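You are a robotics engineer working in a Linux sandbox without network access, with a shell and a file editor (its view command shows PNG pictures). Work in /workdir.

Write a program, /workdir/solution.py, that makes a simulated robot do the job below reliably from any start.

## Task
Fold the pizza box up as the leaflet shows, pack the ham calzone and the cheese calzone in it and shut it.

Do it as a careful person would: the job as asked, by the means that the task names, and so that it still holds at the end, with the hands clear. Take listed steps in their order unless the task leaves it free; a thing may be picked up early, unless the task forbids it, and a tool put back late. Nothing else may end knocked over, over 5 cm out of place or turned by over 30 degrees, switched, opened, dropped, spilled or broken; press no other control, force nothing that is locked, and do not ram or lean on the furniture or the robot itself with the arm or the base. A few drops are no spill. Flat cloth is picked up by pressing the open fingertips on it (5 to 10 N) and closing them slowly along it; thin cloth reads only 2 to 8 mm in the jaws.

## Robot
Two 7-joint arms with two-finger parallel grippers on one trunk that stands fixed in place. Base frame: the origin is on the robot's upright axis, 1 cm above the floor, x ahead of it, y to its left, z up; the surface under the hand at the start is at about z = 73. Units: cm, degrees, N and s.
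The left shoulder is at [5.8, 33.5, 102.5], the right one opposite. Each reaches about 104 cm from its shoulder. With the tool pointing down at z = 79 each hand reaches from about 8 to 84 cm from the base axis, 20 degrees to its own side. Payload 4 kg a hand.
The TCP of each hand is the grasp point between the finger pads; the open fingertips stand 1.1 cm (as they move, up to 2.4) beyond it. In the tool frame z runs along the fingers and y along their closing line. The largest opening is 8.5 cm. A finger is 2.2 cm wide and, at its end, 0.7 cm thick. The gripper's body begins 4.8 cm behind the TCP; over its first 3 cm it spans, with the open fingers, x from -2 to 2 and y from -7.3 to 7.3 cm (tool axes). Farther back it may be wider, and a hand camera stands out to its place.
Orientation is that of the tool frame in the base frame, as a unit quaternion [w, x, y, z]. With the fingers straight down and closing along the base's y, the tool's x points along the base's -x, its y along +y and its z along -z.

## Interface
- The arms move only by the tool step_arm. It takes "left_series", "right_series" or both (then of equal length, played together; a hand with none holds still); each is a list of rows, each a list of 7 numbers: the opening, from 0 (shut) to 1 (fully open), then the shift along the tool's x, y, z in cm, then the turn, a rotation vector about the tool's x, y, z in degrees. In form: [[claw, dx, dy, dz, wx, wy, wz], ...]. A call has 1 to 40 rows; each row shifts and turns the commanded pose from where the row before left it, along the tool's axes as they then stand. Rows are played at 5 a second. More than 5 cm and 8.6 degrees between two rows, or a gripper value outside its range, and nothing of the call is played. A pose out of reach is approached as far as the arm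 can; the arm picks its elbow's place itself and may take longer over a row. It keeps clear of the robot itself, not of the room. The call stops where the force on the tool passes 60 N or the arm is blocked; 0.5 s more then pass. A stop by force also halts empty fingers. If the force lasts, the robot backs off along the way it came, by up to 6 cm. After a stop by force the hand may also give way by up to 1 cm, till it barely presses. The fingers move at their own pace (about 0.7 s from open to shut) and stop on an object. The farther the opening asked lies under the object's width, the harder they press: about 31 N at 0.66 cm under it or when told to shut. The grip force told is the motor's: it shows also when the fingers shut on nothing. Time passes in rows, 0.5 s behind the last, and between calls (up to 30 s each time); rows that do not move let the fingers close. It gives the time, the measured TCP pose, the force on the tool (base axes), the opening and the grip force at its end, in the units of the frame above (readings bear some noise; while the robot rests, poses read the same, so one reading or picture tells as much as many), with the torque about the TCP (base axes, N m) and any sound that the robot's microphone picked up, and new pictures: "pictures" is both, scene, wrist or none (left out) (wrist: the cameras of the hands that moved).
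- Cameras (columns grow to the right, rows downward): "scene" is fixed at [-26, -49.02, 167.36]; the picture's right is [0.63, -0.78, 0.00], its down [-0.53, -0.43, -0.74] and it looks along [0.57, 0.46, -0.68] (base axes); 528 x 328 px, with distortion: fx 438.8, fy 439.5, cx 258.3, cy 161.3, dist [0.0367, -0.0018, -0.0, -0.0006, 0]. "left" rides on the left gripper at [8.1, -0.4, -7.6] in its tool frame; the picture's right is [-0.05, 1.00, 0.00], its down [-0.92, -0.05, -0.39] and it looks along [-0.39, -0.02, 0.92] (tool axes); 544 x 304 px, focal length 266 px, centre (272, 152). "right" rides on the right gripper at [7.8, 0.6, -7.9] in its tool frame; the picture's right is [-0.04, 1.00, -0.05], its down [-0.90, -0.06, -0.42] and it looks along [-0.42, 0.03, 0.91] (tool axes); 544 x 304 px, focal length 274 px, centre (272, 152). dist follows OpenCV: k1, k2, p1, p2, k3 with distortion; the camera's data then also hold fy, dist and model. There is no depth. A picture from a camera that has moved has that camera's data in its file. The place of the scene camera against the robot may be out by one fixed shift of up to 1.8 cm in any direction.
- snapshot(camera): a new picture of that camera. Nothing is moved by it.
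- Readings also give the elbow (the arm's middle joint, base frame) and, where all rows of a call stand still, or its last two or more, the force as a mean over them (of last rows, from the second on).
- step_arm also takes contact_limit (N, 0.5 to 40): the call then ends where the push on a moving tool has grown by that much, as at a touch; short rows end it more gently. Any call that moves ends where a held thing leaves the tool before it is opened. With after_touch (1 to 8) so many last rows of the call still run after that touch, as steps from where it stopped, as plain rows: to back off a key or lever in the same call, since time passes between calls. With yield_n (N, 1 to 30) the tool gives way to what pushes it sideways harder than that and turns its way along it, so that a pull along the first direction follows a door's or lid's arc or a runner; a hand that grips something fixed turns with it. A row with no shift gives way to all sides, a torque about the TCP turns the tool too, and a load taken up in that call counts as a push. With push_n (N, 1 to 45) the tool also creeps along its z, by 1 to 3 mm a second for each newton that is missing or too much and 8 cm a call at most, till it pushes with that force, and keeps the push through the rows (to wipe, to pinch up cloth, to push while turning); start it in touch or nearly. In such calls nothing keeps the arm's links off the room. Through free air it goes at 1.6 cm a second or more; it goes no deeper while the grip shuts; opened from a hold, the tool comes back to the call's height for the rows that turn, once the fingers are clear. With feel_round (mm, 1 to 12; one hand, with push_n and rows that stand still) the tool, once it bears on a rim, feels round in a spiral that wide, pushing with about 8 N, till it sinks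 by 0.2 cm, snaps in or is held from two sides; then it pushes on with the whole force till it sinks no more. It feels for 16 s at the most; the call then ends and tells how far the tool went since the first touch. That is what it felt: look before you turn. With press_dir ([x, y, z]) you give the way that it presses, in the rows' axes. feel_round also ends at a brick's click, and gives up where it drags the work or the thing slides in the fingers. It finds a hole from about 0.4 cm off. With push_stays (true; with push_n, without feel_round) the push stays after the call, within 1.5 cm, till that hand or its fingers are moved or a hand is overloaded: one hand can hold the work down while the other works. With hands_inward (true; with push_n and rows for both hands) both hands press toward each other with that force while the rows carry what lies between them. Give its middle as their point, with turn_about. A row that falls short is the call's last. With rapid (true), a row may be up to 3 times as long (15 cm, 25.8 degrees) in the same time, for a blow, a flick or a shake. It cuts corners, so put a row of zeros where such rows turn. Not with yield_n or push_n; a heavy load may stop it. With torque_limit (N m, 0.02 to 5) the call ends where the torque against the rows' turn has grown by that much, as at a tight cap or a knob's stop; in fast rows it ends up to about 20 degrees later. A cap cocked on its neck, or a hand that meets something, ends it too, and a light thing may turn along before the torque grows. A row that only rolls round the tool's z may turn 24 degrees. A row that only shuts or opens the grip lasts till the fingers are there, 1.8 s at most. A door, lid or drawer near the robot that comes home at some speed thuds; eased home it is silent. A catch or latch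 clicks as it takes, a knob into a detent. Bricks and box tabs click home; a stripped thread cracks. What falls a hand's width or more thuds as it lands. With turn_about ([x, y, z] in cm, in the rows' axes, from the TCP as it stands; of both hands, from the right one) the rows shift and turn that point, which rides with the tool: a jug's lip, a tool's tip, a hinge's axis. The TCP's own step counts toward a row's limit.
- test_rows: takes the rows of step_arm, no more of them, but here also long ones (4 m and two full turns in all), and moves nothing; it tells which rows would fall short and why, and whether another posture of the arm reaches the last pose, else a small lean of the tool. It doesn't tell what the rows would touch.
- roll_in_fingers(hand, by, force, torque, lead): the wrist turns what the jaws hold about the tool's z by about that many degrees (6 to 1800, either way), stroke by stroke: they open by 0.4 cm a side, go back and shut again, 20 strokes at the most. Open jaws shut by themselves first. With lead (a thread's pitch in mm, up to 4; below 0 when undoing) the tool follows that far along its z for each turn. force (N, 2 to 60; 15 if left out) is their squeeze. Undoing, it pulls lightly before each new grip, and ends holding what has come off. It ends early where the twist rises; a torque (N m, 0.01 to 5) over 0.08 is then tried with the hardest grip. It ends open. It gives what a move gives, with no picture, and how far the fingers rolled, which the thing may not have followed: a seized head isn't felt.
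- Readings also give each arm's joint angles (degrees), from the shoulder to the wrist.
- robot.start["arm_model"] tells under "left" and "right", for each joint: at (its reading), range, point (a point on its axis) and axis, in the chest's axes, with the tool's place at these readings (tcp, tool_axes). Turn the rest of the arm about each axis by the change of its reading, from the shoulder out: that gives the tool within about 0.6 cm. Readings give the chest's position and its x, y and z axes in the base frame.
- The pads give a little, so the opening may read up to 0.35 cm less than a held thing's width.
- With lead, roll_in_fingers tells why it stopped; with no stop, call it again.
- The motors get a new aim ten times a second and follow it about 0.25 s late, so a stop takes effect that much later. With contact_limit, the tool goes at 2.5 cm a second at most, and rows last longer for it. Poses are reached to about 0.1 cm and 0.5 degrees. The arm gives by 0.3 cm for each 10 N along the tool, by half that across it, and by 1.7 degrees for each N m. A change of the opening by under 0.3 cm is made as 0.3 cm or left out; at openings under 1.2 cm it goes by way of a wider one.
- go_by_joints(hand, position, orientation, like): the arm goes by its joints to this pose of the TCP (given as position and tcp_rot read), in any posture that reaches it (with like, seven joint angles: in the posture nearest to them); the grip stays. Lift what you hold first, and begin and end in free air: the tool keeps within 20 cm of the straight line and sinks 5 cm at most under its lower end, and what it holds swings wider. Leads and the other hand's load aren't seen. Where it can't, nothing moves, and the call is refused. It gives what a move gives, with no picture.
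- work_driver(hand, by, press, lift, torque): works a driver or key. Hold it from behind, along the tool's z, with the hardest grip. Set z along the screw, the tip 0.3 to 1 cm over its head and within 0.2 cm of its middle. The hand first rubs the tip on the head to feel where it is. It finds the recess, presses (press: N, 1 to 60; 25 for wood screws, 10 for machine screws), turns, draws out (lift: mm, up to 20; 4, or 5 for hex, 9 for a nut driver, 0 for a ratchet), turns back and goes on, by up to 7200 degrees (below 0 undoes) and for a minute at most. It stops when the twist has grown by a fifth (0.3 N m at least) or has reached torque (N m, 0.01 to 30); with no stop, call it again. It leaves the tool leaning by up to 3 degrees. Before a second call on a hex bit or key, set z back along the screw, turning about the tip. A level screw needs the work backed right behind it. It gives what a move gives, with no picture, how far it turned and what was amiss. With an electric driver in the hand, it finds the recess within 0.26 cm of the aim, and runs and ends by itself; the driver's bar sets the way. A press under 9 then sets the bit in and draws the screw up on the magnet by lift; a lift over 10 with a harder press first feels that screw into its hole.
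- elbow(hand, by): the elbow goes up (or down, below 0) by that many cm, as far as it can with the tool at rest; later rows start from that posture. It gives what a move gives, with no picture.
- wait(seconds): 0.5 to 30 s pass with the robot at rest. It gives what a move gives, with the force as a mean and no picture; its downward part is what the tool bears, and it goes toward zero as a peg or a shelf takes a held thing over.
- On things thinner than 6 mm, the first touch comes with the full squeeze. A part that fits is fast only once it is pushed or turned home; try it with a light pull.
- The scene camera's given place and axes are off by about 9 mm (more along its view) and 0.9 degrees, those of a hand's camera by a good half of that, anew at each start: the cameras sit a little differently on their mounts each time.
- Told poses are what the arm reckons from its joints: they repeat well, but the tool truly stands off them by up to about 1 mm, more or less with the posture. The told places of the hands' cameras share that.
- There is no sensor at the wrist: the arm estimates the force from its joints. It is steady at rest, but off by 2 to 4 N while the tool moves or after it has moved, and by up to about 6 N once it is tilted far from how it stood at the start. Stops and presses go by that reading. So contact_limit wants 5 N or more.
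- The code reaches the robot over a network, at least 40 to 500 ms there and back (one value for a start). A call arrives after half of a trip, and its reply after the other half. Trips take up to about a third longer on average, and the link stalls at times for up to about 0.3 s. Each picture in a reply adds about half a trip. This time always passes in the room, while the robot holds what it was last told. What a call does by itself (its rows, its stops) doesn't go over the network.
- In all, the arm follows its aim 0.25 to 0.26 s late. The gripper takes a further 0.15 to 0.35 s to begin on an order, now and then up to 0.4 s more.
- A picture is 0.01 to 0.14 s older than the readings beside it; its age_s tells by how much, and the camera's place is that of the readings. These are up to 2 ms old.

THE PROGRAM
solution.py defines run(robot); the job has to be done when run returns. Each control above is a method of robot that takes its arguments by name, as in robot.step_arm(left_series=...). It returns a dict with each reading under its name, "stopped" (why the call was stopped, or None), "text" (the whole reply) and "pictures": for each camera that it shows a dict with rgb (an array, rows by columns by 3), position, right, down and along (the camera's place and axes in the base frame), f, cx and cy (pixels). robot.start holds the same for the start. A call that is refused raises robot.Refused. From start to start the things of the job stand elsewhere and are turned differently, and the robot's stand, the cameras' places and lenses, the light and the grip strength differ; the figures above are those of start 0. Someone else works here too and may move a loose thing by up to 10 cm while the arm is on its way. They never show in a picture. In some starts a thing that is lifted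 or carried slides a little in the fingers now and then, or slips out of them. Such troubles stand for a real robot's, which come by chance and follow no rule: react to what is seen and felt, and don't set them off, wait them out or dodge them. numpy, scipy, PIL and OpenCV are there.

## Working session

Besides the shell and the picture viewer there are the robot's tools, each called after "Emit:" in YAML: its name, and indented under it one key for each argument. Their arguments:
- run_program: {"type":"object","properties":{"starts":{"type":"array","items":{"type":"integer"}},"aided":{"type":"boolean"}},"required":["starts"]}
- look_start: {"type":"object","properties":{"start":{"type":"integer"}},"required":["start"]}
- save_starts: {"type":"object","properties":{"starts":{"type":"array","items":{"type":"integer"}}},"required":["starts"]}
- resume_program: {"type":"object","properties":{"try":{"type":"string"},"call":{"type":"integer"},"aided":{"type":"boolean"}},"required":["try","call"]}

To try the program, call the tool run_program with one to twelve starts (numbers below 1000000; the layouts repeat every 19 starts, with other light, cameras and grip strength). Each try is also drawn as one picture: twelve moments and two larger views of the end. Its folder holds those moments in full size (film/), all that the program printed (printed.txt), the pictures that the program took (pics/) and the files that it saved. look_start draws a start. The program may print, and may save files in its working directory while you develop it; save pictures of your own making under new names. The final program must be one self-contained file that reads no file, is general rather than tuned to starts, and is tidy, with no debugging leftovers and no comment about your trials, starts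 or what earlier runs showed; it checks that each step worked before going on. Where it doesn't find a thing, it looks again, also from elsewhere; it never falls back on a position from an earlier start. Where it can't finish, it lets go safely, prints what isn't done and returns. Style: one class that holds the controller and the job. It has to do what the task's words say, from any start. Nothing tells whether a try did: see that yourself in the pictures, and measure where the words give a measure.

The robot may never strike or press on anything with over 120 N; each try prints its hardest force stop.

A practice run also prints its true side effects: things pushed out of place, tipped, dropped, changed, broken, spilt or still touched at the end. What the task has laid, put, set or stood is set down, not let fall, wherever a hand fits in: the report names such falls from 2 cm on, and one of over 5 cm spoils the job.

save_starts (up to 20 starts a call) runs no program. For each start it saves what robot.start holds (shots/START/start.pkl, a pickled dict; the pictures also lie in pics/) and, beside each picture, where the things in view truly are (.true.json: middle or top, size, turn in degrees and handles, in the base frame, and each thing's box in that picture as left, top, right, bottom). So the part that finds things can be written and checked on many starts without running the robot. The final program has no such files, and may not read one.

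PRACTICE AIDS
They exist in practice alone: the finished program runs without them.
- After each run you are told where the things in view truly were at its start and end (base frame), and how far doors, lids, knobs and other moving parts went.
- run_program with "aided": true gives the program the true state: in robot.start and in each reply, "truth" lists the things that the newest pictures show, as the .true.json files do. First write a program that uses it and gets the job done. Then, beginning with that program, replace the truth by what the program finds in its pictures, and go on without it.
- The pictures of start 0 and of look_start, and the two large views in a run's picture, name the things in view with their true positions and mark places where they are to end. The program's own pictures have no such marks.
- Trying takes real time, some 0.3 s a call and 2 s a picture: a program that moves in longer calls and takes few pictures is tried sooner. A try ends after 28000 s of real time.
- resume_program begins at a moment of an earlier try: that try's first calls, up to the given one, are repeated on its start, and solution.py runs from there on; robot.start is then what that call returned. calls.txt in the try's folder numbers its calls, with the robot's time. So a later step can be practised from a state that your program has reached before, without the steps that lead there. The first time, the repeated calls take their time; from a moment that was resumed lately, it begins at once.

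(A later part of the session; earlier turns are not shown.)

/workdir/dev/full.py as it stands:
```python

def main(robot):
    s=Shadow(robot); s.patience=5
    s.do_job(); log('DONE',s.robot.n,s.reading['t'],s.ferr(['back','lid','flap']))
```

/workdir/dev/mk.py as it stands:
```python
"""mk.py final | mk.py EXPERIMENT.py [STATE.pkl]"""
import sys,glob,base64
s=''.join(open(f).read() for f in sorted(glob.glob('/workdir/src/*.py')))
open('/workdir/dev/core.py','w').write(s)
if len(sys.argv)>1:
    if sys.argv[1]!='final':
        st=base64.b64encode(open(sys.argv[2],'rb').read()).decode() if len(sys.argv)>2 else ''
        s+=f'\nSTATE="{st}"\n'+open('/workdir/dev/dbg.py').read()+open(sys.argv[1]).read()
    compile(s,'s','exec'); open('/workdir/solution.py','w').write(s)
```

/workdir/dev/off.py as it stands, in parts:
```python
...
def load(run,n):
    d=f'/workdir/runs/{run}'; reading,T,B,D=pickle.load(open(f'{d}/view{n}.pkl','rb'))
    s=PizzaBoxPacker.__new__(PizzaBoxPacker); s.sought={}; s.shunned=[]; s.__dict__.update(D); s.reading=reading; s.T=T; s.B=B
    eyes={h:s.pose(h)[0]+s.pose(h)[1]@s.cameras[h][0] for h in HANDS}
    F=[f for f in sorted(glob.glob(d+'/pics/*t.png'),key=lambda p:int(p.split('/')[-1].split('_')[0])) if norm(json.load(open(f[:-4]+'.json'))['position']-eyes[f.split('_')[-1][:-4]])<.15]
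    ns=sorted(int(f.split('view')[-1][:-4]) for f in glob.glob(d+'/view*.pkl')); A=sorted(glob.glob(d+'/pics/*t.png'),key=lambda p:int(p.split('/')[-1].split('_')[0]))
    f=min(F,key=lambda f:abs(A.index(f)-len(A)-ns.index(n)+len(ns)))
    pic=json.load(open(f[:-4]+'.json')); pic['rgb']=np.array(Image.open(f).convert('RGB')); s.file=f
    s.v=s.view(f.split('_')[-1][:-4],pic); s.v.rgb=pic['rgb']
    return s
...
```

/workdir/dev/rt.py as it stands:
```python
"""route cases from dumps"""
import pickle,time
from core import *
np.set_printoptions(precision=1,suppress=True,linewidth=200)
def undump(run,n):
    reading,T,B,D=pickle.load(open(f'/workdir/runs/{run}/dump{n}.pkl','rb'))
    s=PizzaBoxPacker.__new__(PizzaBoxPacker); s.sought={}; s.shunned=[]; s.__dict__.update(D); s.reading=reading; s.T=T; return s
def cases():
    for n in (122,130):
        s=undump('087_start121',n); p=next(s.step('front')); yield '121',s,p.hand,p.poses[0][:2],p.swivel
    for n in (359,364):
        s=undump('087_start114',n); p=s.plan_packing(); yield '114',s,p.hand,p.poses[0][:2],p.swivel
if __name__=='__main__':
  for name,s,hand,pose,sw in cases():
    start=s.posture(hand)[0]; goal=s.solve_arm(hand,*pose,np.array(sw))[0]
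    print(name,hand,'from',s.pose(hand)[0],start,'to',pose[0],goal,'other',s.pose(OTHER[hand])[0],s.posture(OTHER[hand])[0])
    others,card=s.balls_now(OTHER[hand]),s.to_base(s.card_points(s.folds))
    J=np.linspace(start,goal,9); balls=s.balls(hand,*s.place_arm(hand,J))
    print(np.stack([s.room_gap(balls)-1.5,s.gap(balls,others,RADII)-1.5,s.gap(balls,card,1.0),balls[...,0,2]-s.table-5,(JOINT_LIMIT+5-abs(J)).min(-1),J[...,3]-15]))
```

```bash
cd /workdir; cat src/00_head.py src/10_init.py src/70_job.py
```

```text
"""Folds a pizza box from its blank, packs two calzones in it and shuts it.

One hand pins the card to the table while the other raises a panel by its edge and
bends it well past upright, so that it stays up after springing back.

Units are cm, degrees and N. The box frame has its origin on the table under the middle
of the box's floor, y toward the lid, x to the right and z up.
"""
from contextlib import suppress
from functools import partial
from itertools import chain, product
from types import SimpleNamespace

import cv2
import numpy as np
from scipy.ndimage import gaussian_filter, grey_erosion
from scipy.spatial.transform import Rotation

X, Y, Z = np.eye(3)
HANDS = ("left", "right")
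OTHER = {"left": "right", "right": "left"}

# The arms: link lengths, joint senses and the joint angles that a plan may use.
UPPER_ARM, FOREARM, WRIST_TO_TCP = 42.08, 31.43, 30.95
JOINT_SENSE = {"left": np.array([-1, 1, 1, 1, 1, 1, 1]), "right": np.array([1, 1, -1, 1, -1, 1, -1])}
JOINT_LIMIT = np.array([105, 118, 160, 139, 160, 110, 163])
JOINT_GIVE, TIP_GIVE = 7.8e-6, 0.0355
PIN_FORCE, PIN_REACH = 38, 69
AWKWARD = 7
SWIVELS = np.array([-45, -30, -15, 0, 15, 30, 45])

# The gripper: its stroke, the end face of the shut fingers and balls (x, y, z, radius) that cover it.
JAW_STROKE, FINGER_WIDTH, FINGER_THICKNESS, TIP = 8.5, 2.2, 0.68, 2.4
TIP_CORNER = FINGER_WIDTH / 2, FINGER_THICKNESS
HAND_BALLS = np.array([
    (0, 0, 1.3, 1.3), (0, 0, -1, 1.7), (0, 1.5, -3.5, 2), (0, -1.5, -3.5, 2), (0, 4.1, -7, 2.4), (0, -4.1, -7, 2.4),
    (0, 0, -8, 3.8), (0, 0, -11.5, 4), (0, 0, -16, 4.6), (0, 0, -21, 4.6), (8, 0, -9, 2.7), (-4, 0, -11, 2.5),
    (5.5, 2.5, -15.5, 2.7), (5.5, -2.5, -15.5, 2.7), (0, 0, -26, 4.7), (0, 0, -31, 5.2)])
RADII = np.r_[HAND_BALLS[:, 3], 4.5, 4.5, 4.5, 4.8, 6, 5.3, 5.3, 5.5]
WRIST_BALL, ELBOW_BALL = 14, 20
ROOM_RADII = RADII + 3 * (np.arange(len(RADII)) == ELBOW_BALL)

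# The blank: half the floor's width, panel lengths and where the lid's creases lie.
CARD, CREASE_TORQUE = 0.3, 28
HALF, WALL, WALL_TOP, INNER_WALL = 7.65, 4.3, 0.7, 4.0
EAR_CREASE, FRONT_EAR, BACK_EAR = 7.33, 5.4, 4.86
LID_HALF, LID_END, WING, FLAP = 7.2, 26.26, 3.4, 3.4
LID, FRONT = LID_END - HALF - WALL, WALL + WALL_TOP + INNER_WALL
FRONT_PINS = [(x, y, CARD, abs(x) / 8) for x, y in ((0, 3.5), (3, 3), (-3, 3), (0, 1))]

# The creases in the leaflet's order: the angle at which each comes to rest, and the least that will do.
STAGES = [{"side-1": (94, 78), "side1": (94, 78)},
          {"ear-1-1": (85, 62), "ear1-1": (85, 62), "ear-11": (85, 62), "ear11": (85, 62)},
          {"front": (43, 28)}, {"top": (38, 20)}, {"inner": (90, 70)},
          {"wing-1": (91, 84), "wing1": (91, 84), "flap": (57, 42)}, {"back": (22, 12)}, {"lid": (23, 10)}]
RESTS = {name: rest for stage in STAGES for name, (rest, _) in stage.items()}
FOLLOWERS = {"side-1": {"ear-1-1": -43, "ear-11": -43}, "side1": {"ear1-1": -43, "ear11": -43},
             "ear-11": {"side-1": 84}, "ear11": {"side1": 84}, "top": {"front": 32}, "lid": {"back": 46},
             "inner": {"side-1": 90, "side1": 90, "ear-1-1": 90, "ear1-1": 90, "front": 90, "top": 90}}
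OUTCOMES = {"side-1": {"side-1": range(0, 96, 3), "ear-1-1": (0, -43), "ear-11": (0, -43)},
            "side1": {"side1": range(0, 96, 3), "ear1-1": (0, -43), "ear11": (0, -43)},
            "top": {"front": range(15, 60, 4), "top": range(0, 60, 6)},
            "inner": {"front": range(25, 75, 5), "top": (35, 50), "inner": (0, 35)},
            "lid": {"back": range(10, 65, 4), "lid": range(0, 55, 6)},
            "shut": {"back": range(36, 91, 10), "lid": range(21, 82, 6), "flap": (58, 87)}}
TRAY_STEPS, LID_STEPS = list(RESTS)[:9], list(RESTS)[9:] + ["shut"]

# The other things: heights that the arms keep above, a calzone's outline and changes of colour that mark edges.
TABLE, STOVE_HEIGHT, POT_HEIGHT, LEAFLET_HEIGHT, LEAFLET_LEAN = 74.0, 23, 43, 27, 15
BOARD, CALZONE_HEIGHT = 1.0, 2.5
CALZONE = np.c_[[0, 2.5, 4.7, 5.1, 4.7, 3.6, 1.95, 0, -1.95, -3.6, -4.7, -5.1, -4.7, -2.5, 0],
                [-2.35, -2.3, -2.05, -1.5, 0, 1.2, 2.05, 2.35, 2.05, 1.2, 0, -1.5, -2.05, -2.3, -2.35], np.zeros(15)]
BERTHS, PERCHED = np.array([(-2.9, 0.4, CARD), (2.9, 0.4, CARD)]), 1.9
BRIGHTER, WARMER = np.array([0.2, 0.4, 0.4]), np.array([1.0, 0, -1])


def cos(angle):
    return np.cos(np.radians(angle))


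def sin(angle):
    return np.sin(np.radians(angle))


def norm(vectors):
    return np.linalg.norm(vectors, axis=-1)


def unit(vectors):
    return vectors / np.maximum(norm(vectors), 1e-9)[..., None]


def bearing(vectors):
    """The directions of vectors as seen from above."""
    return np.degrees(np.arctan2(vectors[..., 1], vectors[..., 0]))


def turn(axis, angles):
    """Rotation matrices about an axis."""
    vectors = np.radians(angles)[..., None] * np.asarray(axis, float)
    return Rotation.from_rotvec(vectors.reshape(-1, 3)).as_matrix().reshape(vectors.shape + (3,))


def attitude(heading, lean=0, toward=0):
    """Tool axes with the fingers down, the camera on the side of `heading` and the wrist leaning `toward`."""
    return turn([-sin(toward), cos(toward), 0], lean) @ turn(Z, heading) @ np.diag([1.0, -1, -1])


def attitudes(headings, towards, leans=(14, 28)):
    """Choices of tool axes, upright or leaning, each with a cost."""
    return [(attitude(heading, lean, toward), lean / 14) for heading in headings
            for lean, toward in [(0, 0), *product(leans, towards)]]


def face_normal(outline):
    return unit(np.cross(outline, np.roll(outline, -1, 0)).sum(0))


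def along_line(corners, spacing):
    """Evenly spaced points on a chain of straight lines."""
    corners = np.asarray(corners, float)
    parts = [np.linspace(a, b, int(norm(b - a) / spacing) + 1, endpoint=False) for a, b in zip(corners, corners[1:])]
    return np.vstack(parts + [corners[-1:]])


class PizzaBoxPacker:
    """The controller and the job. A step that cannot be done raises RuntimeError."""

    def __init__(self, robot):
        self.robot, self.reading = robot, robot.start
        chest = np.array(robot.start["chest position"])
        self.shoulder = {"left": chest + (6, 33, 0), "right": chest + (6, -33, 0)}
        self.aim = {hand: self.pose(hand) for hand in HANDS}
        self.opening = {hand: min(robot.start[hand + "_width"], JAW_STROKE) for hand in HANDS}
        self.pinning, self.gripping, self.relief, self.clicks = None, None, Z * 3, 0
        self.sought, self.shunned = dict.fromkeys(HANDS, np.inf), []
        self.packed, self.loose, self.berths, self.slipped_at = [], [], [], None
        self.cameras, self.mounts = {}, {camera: np.zeros(6) for camera in ("scene", *HANDS)}
        for hand, (place, axes) in self.aim.items():
            picture = robot.start["pictures"][hand]
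            self.cameras[hand] = (picture["position"] - place) @ axes, unit(picture["along"] @ axes + 0.45 * Z)
        self.table, self.table_middle, self.table_edges = TABLE, None, np.zeros((0, 4))
        self.obstacles, self.patches = {}, []
        self.box, self.folds = np.zeros(3), dict.fromkeys(RESTS, 0.0)
        points, _, out, _ = self.rims(self.folds)
        self.cut = np.isinf(self.first_hit(self.panels(self.folds).values(), Z * 99, points + 0.05 * out))


    # ---- Packing ----

    @staticmethod
    def rim_of(place, yaw):
        return place + CALZONE @ turn(Z, -yaw)

    def carry_poses(self, calzone, berth, grip, spin, high):
        """The calzone's places and yaws on its way into the box, and the poses of the hand that holds it."""
        start, goal = calzone.place, self.to_base(berth + Z * 0.1)
        level = max(self.table + high, start[2] + 4.5)
        aloft = [(np.r_[(start + (goal - start) * part)[:2], level], part) for part in np.linspace(0, 1, 7)]
        way = [(place, calzone.yaw + spin * part) for place, part in
               [(start + Z * 9, 0), (start, 0), *aloft, (goal + Z * 4, 1), (goal, 1)]]
        tips = (np.clip(4 * grip[0, 2], -0.6, 0.6), 0, 0.2 + abs(grip[2, :2]) @ (FINGER_WIDTH / 2, 2.4))
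        return way, [self.jaws(self.to_box(place + turn(Z, yaw) @ tips), turn(Z, yaw - self.box[2]) @ grip, 4.5)[:2]
                     for place, yaw in way]

    def plan_carry(self, calzone, berth):
        """Plans a grip across the calzone and a way into the box that touches neither card nor other food."""
        others = [other for other in self.packed + self.loose if other is not calzone]
        food = np.reshape([self.rim_of(other.place, other.yaw) for other in others], (-1, 3))
        card, strokes = self.to_base(self.card_points(self.folds)), []
        for heading, lean, yaw, high in product((0, 180), range(-36, 37, 9), (90, 270), (5.6, 22)):
            spin = (self.box[2] + yaw - calzone.yaw + 180) % 360 - 180
            tag = attitude(heading, lean), spin, high
            way, poses = self.carry_poses(calzone, berth, *tag)
            balls = np.array([place + HAND_BALLS[:, :3] @ axes.T for place, axes in poses])
            swept = np.vstack([self.rim_of(*each) for each in way[2:-2]])
            hand_gap = self.gap(balls, np.vstack([card, food + Z * 2]), 0.6, first=2).min()
            if hand_gap > 0 and norm(swept[:, None] - card).min() > 1:
                strokes.append((poses, abs(lean) / 10 + abs(spin) / 120 + high / 4, tag))
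        plan = self.plan_solo(strokes)
        fingers = calzone.place + np.outer((-3.4, 3.4), turn(Z, calzone.yaw) @ Y)
        plan.cost += 10 * max(0, 2 - norm(fingers[:, None] - food).min(initial=9))
        plan.calzone, plan.berth = calzone, berth
        return plan

    def plan_packing(self):
        """Prefers the nearer calzone and the farther berth, so that neither calzone passes over the other."""
        def rank(plan):
            start = self.to_box(plan.calzone.place)
            return plan.cost + norm(start) / 2 - norm(start - plan.berth) / 4

        return min((self.plan_carry(*pair) for pair in product(self.loose, self.berths or BERTHS)), key=rank)

    def take_softly(self, hand, place, axes):
        """Takes the calzone at its foot, where it is widest, with the least squeeze that lifts it."""
        self.descend(hand, (place + Z * 3, axes))
        if self.touches(hand, (place + Z * 0.3, axes), 0.3):
            raise RuntimeError("the fingers do not fit round a calzone")
        self.set_jaws(hand, 5.4)
        any(self.touches(hand, (place - Z * deep, axes), 0.08) for deep in (0.9, 1.8))
        self.gripping, place = hand, self.aim[hand][0] + Z * 0.22
        for width in (4.44, 4.3, 4.16):
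            for slack in (0.96, 0.64, 0.32, 0):
                self.glide(hand, [(place, axes, width + slack)])
            any(self.glide(hand, [(place + Z * 0.8, axes)], pace=0.15) for _ in range(3))
            if np.mean([self.robot.wait(seconds=0.5)[hand + "_finger_force"] for _ in range(4)]) > 0.7:
                return
            self.touches(hand, (place + Z * 0.1, axes), 0.15)
        raise RuntimeError("the fingers get no hold of a calzone")

    def pack_one(self, plan):
        self.take_places(plan)
        hand, calzone, (grip, spin, high) = plan.hand, plan.calzone, plan.tag
        self.set_jaws(hand, 6.1)
        if calzone.place[2] > self.table + PERCHED:
            near = self.find_perched(self.view(hand), calzone.place)
        else:
            near = self.find_calzones(self.view(hand), calzone.place, 1, least=0.33)
        if not near or cos(near[0].yaw - calzone.yaw) < 0.96:
            raise RuntimeError("a calzone is not where it was")
        seen = max(near[0], calzone, key=lambda each: each.score)
        spin += (calzone.yaw - seen.yaw + 180) % 360 - 180
        _, grasp, *way, goal = self.carry_poses(seen, plan.berth, grip, spin, high)[1]
        self.take_softly(hand, *grasp)
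        while not self.glide(hand, way, pace=1):
            self.slipped_at = self.pose(hand)[0] - Z * 4
            way = way[np.argmin([norm(place - self.pose(hand)[0]) for place, _ in way]):]
        self.touches(hand, goal, 0.3)
        self.let_go()
        self.glide(hand, way[-1:], pace=1)
        self.shunned.clear()

    def draw_nearer(self):
        """Draws a calzone over the board with a finger if it lies too far off to be taken. Returns whether it did."""
        def distance(calzone):
            return min(norm((calzone.place - shoulder)[:2]) for shoulder in self.shoulder.values())

        calzone = min(self.loose, key=distance)
        if distance(calzone) < 73 or self.plan_packing().cost < AWKWARD:
            return False
        middle = min(self.patches, key=lambda patch: norm(patch - calzone.place), default=calzone.place)
        start, rim = self.to_box(calzone.place), self.to_box(self.rim_of(calzone.place, calzone.yaw))
        pull = (self.to_box(middle - 4 * X) - start) * (1, 1, 0)
        back = start - unit(pull) * ((start - rim) @ unit(pull)).max()
        points = [back + pull * part - unit(pull) * gap + Z * high
                  for part, gap, high in ((0, 2, 8), (0, 2, 0.5), (1, 0, 0.5), (1, 2, 0.5), (1, 2, 8))]
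        choices = attitudes(bearing(pull) + np.array([90, 270]), range(0, 360, 30), (14, 28, 40))
        plan = self.plan_solo([([self.finger(point, axes, unit(pull)) for point in points], cost, None)
                               for axes, cost in choices])
        if plan.cost < np.inf:
            self.take_places(plan)
            self.descend(plan.hand, *plan.poses[1:])
        return plan.cost < np.inf

    def loose_calzones(self, wanted):
        """Looks where food fell or lay, and then all over the table, for calzones outside the box."""
        if self.slipped_at is not None:
            perched = self.find_perched(self.look(HANDS, self.slipped_at, 28), self.slipped_at)
            if perched:
                return perched
            self.slipped_at = None
        for headings in (None, (0, 180), (90, 270)):
            if headings:
                self.find_food([self.look(HANDS, self.table_middle, 52, headings)])
            found = []
            for patch in self.patches:
                view = self.look(HANDS, patch, 34)
                self.find_food([view])
                for calzone in self.find_calzones(view, patch, 16):
                    calzone.place[2] -= BOARD * (self.distance(calzone.place, "board") > 0)
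                    outside = abs(self.to_box(calzone.place)[:2]).max() > HALF and self.on_table(calzone.place)
                    if outside and all(norm(calzone.place - other.place) > 4 for other in found):
                        found.append(calzone)
            if len(found) >= wanted or found and headings:
                return sorted(found, key=lambda calzone: -calzone.score)[:wanted]
        raise RuntimeError("a calzone cannot be found")

    def pack(self):
        """Brings each calzone to a berth in the box; one that has fallen across both berths is laid anew first."""
        trouble = "they do not come to lie in the box"
        for _ in range(12):
            self.packed = self.find_calzones(self.inspect(), self.to_base(Z * CARD), 6)
            if len(self.packed) > 1:
                return
            spans = [self.to_box(self.rim_of(each.place, each.yaw))[:, 0] for each in self.packed]
            self.berths = [berth for berth in BERTHS if all(max(xs * np.sign(berth[0])) < 0.1 for xs in spans)]
            try:
                self.loose = self.loose_calzones(2 - len(self.packed)) if self.berths else self.packed
                if not (self.berths and (self.draw_nearer() or self.make_reachable(["pack"], ["shut"]))):
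                    self.pack_one(self.plan_packing())
            except RuntimeError as error:
                trouble = self.note(error)
        raise RuntimeError(f"the calzones are not packed: {trouble}")

    # ---- The job ----

    def survey(self, pictures):
        """Finds the blank and the room, and calibrates the hand cameras on the blank and on a touch of it."""
        views = [self.view(camera, pictures.get(camera)) for camera in (*HANDS, "scene")]
        for some in views[:2], views[2:]:
            self.table, self.mounts = TABLE, {camera: np.zeros(6) for camera in self.mounts}
            if self.find_box(some, self.likely_poses(some), calibrate=True, table_doubt=1) > 0.65:
                break
        else:
            raise RuntimeError("the blank cannot be found")
        left, wall = self.find_wall(views[:1] if pictures else views)
        self.obstacles = {"wall": np.array([wall]), "unexplored": np.array([(*Z, self.table + STOVE_HEIGHT)])}
        self.table_middle = self.to_base((0, 0, 0)) + turn(Z, left) @ (self.box[:2] @ wall[:2] - wall[3] - 34, -6, 0)
        views = [self.look(["left"], self.table_middle, 52, [left + angle]) for angle in (90, 0)]
        if self.fit_box(views, calibrate=True, table_doubt=1) < 0.75:
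            raise RuntimeError("the blank does not lie still")
        self.find_room(views)
        middle = self.to_base(6 * Y)
        views += [self.look(["left"], middle, 36, (-30, 0)), self.look(["right"], middle, 36)]
        self.perform(self.touch_blank())
        if self.fit_box(views, calibrate=True) < 0.75 or min(self.fit_box([view]) for view in views[::-1]) < 0.65:
            raise RuntimeError("the blank does not lie still")
        self.find_room(views)

    def touch_blank(self):
        """Feels how high the table is."""
        spots = [y for y in (-5, 0, 10, 20) if self.on_table(self.to_base(y * Y), 2)]
        strokes = [([self.finger((0, y, high), attitude(heading)) for high in (10, -1.5)], abs(y) / 10, None)
                   for heading, y in product(range(0, 360, 45), spots)]
        plan = self.plan_solo(strokes)
        hand, _ = yield plan
        place, axes = plan.poses[1]
        self.glide(hand, [(place + Z * 3.5, axes)])
        if self.glide(hand, [(place, axes)], pace=0.15, contact_limit=6):
            raise RuntimeError("the finger does not reach the table")
        self.table = self.pose(hand)[0][2] - TIP - CARD

    def step(self, name):
        steps = {"top": self.crease_top, "front": self.raise_front, "inner": self.roll_inner_wall,
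                 "flap": self.raise_flap, "back": self.crease_back, "lid": self.raise_back,
                 "pack": lambda: iter([self.plan_packing()]), "shut": self.shut_lid}
        for sx in (-1, 1):
            steps |= {f"side{sx}": partial(self.raise_side, sx), f"wing{sx}": partial(self.raise_wing, sx)}
            steps |= {f"ear{sx}{sy}": partial(self.turn_ear, sx, sy) for sy in (-1, 1)}
        return steps[name]()

    def perform(self, step, plan=None):
        plan = plan or next(step)
        self.take_places(plan)
        self.track_box(HANDS if plan.pin else [plan.hand])
        with suppress(StopIteration):
            step.send((plan.hand, plan.tag))
        self.free_hands()
        self.shunned.clear()

    def note(self, error):
        """Marks the postures that led to an error, so that the next try prefers others. Returns the error."""
        self.shunned.append(dict(self.sought))
        return error

    def after(self, name):
        """The fold angles that a step is expected to leave."""
        if name not in RESTS:
            return dict.fromkeys(self.folds, 90.0) if name == "shut" else self.folds
        return self.folds | {name: RESTS[name]} | FOLLOWERS.get(name, {})

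    def effort(self, due, later, box, limit=np.inf):
        """How awkward the steps that are due, and a little the later ones, would be with the box at this pose."""
        kept, self.box, effort = (self.box, self.folds), box, 0
        for name in due + later:
            if effort < limit:
                cost, self.folds = next(self.step(name)).cost, self.after(name)
                effort = max(effort, cost) if name in due else effort + np.clip(cost - AWKWARD + 1, 0, 1)
        self.box, self.folds = kept
        return effort

    def slides(self, spot):
        """Yields ways to slide the box, with their tolls: short ones first that bring a box point in easy reach."""
        card = np.vstack([along_line(outline, 3) for outline in self.panels(self.folds).values()])
        middle = np.array([(0, (card[:, 1].min() + card[:, 1].max()) / 2, 0)])
        moves = np.moveaxis(np.mgrid[-30:17:2, -36:25:2, -220:221:10], 0, -1)
        boxes = self.box + moves + self.to_base(middle) - self.spread(self.box + moves * Z, middle)[..., 0, :]
        points = self.spread(boxes, card)
        clearances = self.distance(points).min(-1)
        free = (clearances > 1.2) & self.on_table(self.spread(boxes, np.array([(0, -3, 0), (0, 7, 0)])), 4).all(-1)
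        steps = norm(np.moveaxis(np.mgrid[-1:2, -1:2, -1:2], 0, -1)) * 0.06
        tolls = np.where(moves.any(-1), 99.0, 0)
        for _ in range(45):
            onward = grey_erosion(tolls, structure=-steps, mode="nearest") + np.maximum(3 - clearances, 0) / 30
            tolls = np.where(free, np.minimum(tolls, onward), tolls)
        reach = np.max([norm((self.spread(boxes, spot[None]) - self.shoulder[hand])[..., 0, :2]) for hand in HANDS], 0)
        ranks = tolls + np.maximum(reach - 60, 0) / 4 + np.maximum(5 - clearances, 0) / 2
        ranks += 12 * (~self.on_table(points)).mean(-1)
        padded = np.pad(tolls, 1, constant_values=99)
        while ranks.min() < 99:
            cells = [np.unravel_index(ranks.argmin(), ranks.shape)]
            while tolls[cells[-1]]:
                near = padded[tuple(slice(i, i + 3) for i in cells[-1])] + np.where(steps, steps, 99)
                cells.append(tuple(np.add(cells[-1], np.unravel_index(near.argmin(), near.shape)) - 1))
            yield np.array([boxes[cell] for cell in cells[::-1]]), tolls[cells[0]]
            ranks += 2 * np.exp(-norm((moves - moves[cells[0]]) / (5, 5, 20)) ** 2)

    def make_reachable(self, due, later):
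        """Slides the box elsewhere if a step that is due would be awkward where it lies. Returns whether it did."""
        if self.effort(due, [], self.box) < AWKWARD:
            return False
        self.find_food([self.look(HANDS, patch, 40) for patch in self.patches or [self.table_middle]])
        best, best_way = self.effort(due, later, self.box), None
        spot = Y * (-3 if due[0] in TRAY_STEPS else 17 if due[0] in LID_STEPS[:3] else 3)
        for tries, (way, toll) in enumerate(self.slides(spot)):
            if tries > (12 if best < AWKWARD else 50):
                break
            if next(self.slide_box(way)).cost < AWKWARD:
                effort = self.effort(due, later, way[-1], best - toll) + toll
                if effort < best:
                    best, best_way = effort, way
        if best_way is not None:
            self.perform(self.slide_box(best_way))
            self.inspect()
        return best_way is not None

    def fold(self, stage):
        """Folds the creases of one stage, the handiest first, until all are seen to stand."""
        trouble = "it springs back too far"
        for attempts_left in range(7, -1, -1):
            todo = [name for name, (_, least) in stage.items() if self.folds[name] < least]
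            if not todo:
                return
            if not attempts_left:
                raise RuntimeError(f"the box is not folded ({', '.join(todo)}): {trouble}")
            phase = TRAY_STEPS if todo[0] in TRAY_STEPS else LID_STEPS
            later = phase[phase.index(list(stage)[-1]) + 1:]
            try:
                if max(self.folds["side-1"], self.folds["side1"]) > 70:
                    self.make_reachable(todo, later)
                while todo:
                    steps = {name: self.step(name) for name in todo}
                    plans = {name: next(step) for name, step in steps.items()}
                    name = min(plans, key=lambda each: plans[each].cost)
                    self.perform(steps[name], plans[name])
                    self.folds = self.after(name)
                    todo.remove(name)
            except RuntimeError as error:
                trouble = self.note(error)
            self.inspect(stage)

    def shut(self):
        """Shuts the lid, and tries anew as long as a calzone can be seen or the lid stands ajar."""
        opened = self.folds
        for _ in range(5):
            trouble = None
            try:
                self.make_reachable(["shut"], [])
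                self.perform(self.step("shut"))
            except RuntimeError as error:
                trouble = self.note(error)
            self.folds = dict(opened)
            if self.find_calzones(self.look(HANDS, self.to_base(-2 * Y), 40), self.to_base(Z * CARD), 12):
                self.inspect(["lid"])
                continue
            self.folds = self.after("shut")
            self.inspect(["shut"])
            if not trouble and self.folds["back"] + self.folds["lid"] > 172:
                return
        raise RuntimeError(f"the lid is not shut: {trouble or 'it springs open'}")

    def do_job(self):
        try:
            self.survey(self.robot.start["pictures"])
        except RuntimeError as error:
            self.note(error)
            self.survey({})
        for stage in STAGES:
            self.fold(stage)
        self.pack()
        self.shut()


def run(robot):
    packer = PizzaBoxPacker(robot)
    try:
        packer.do_job()
    except (RuntimeError, robot.Refused) as error:
        print(f"The job is not done: {error}.")
        with suppress(RuntimeError, robot.Refused):
            packer.free_hands()
```

```bash
cd /workdir; sed -i 's/s.sought={}/s.sought=dict.fromkeys(HANDS,np.inf)/' dev/off.py dev/rt.py; python3 dev/mk.py dev/full.py; rm -rf /tmp/src_089; cp -r src /tmp/src_089; python3 -c "import ast;ast.parse(open('solution.py').read())"; wc solution.py; df -h /workdir | tail -1
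```

```text
  1758  12178 103364 solution.py
/dev/vda        252G  6.1G   76G   8% /
```

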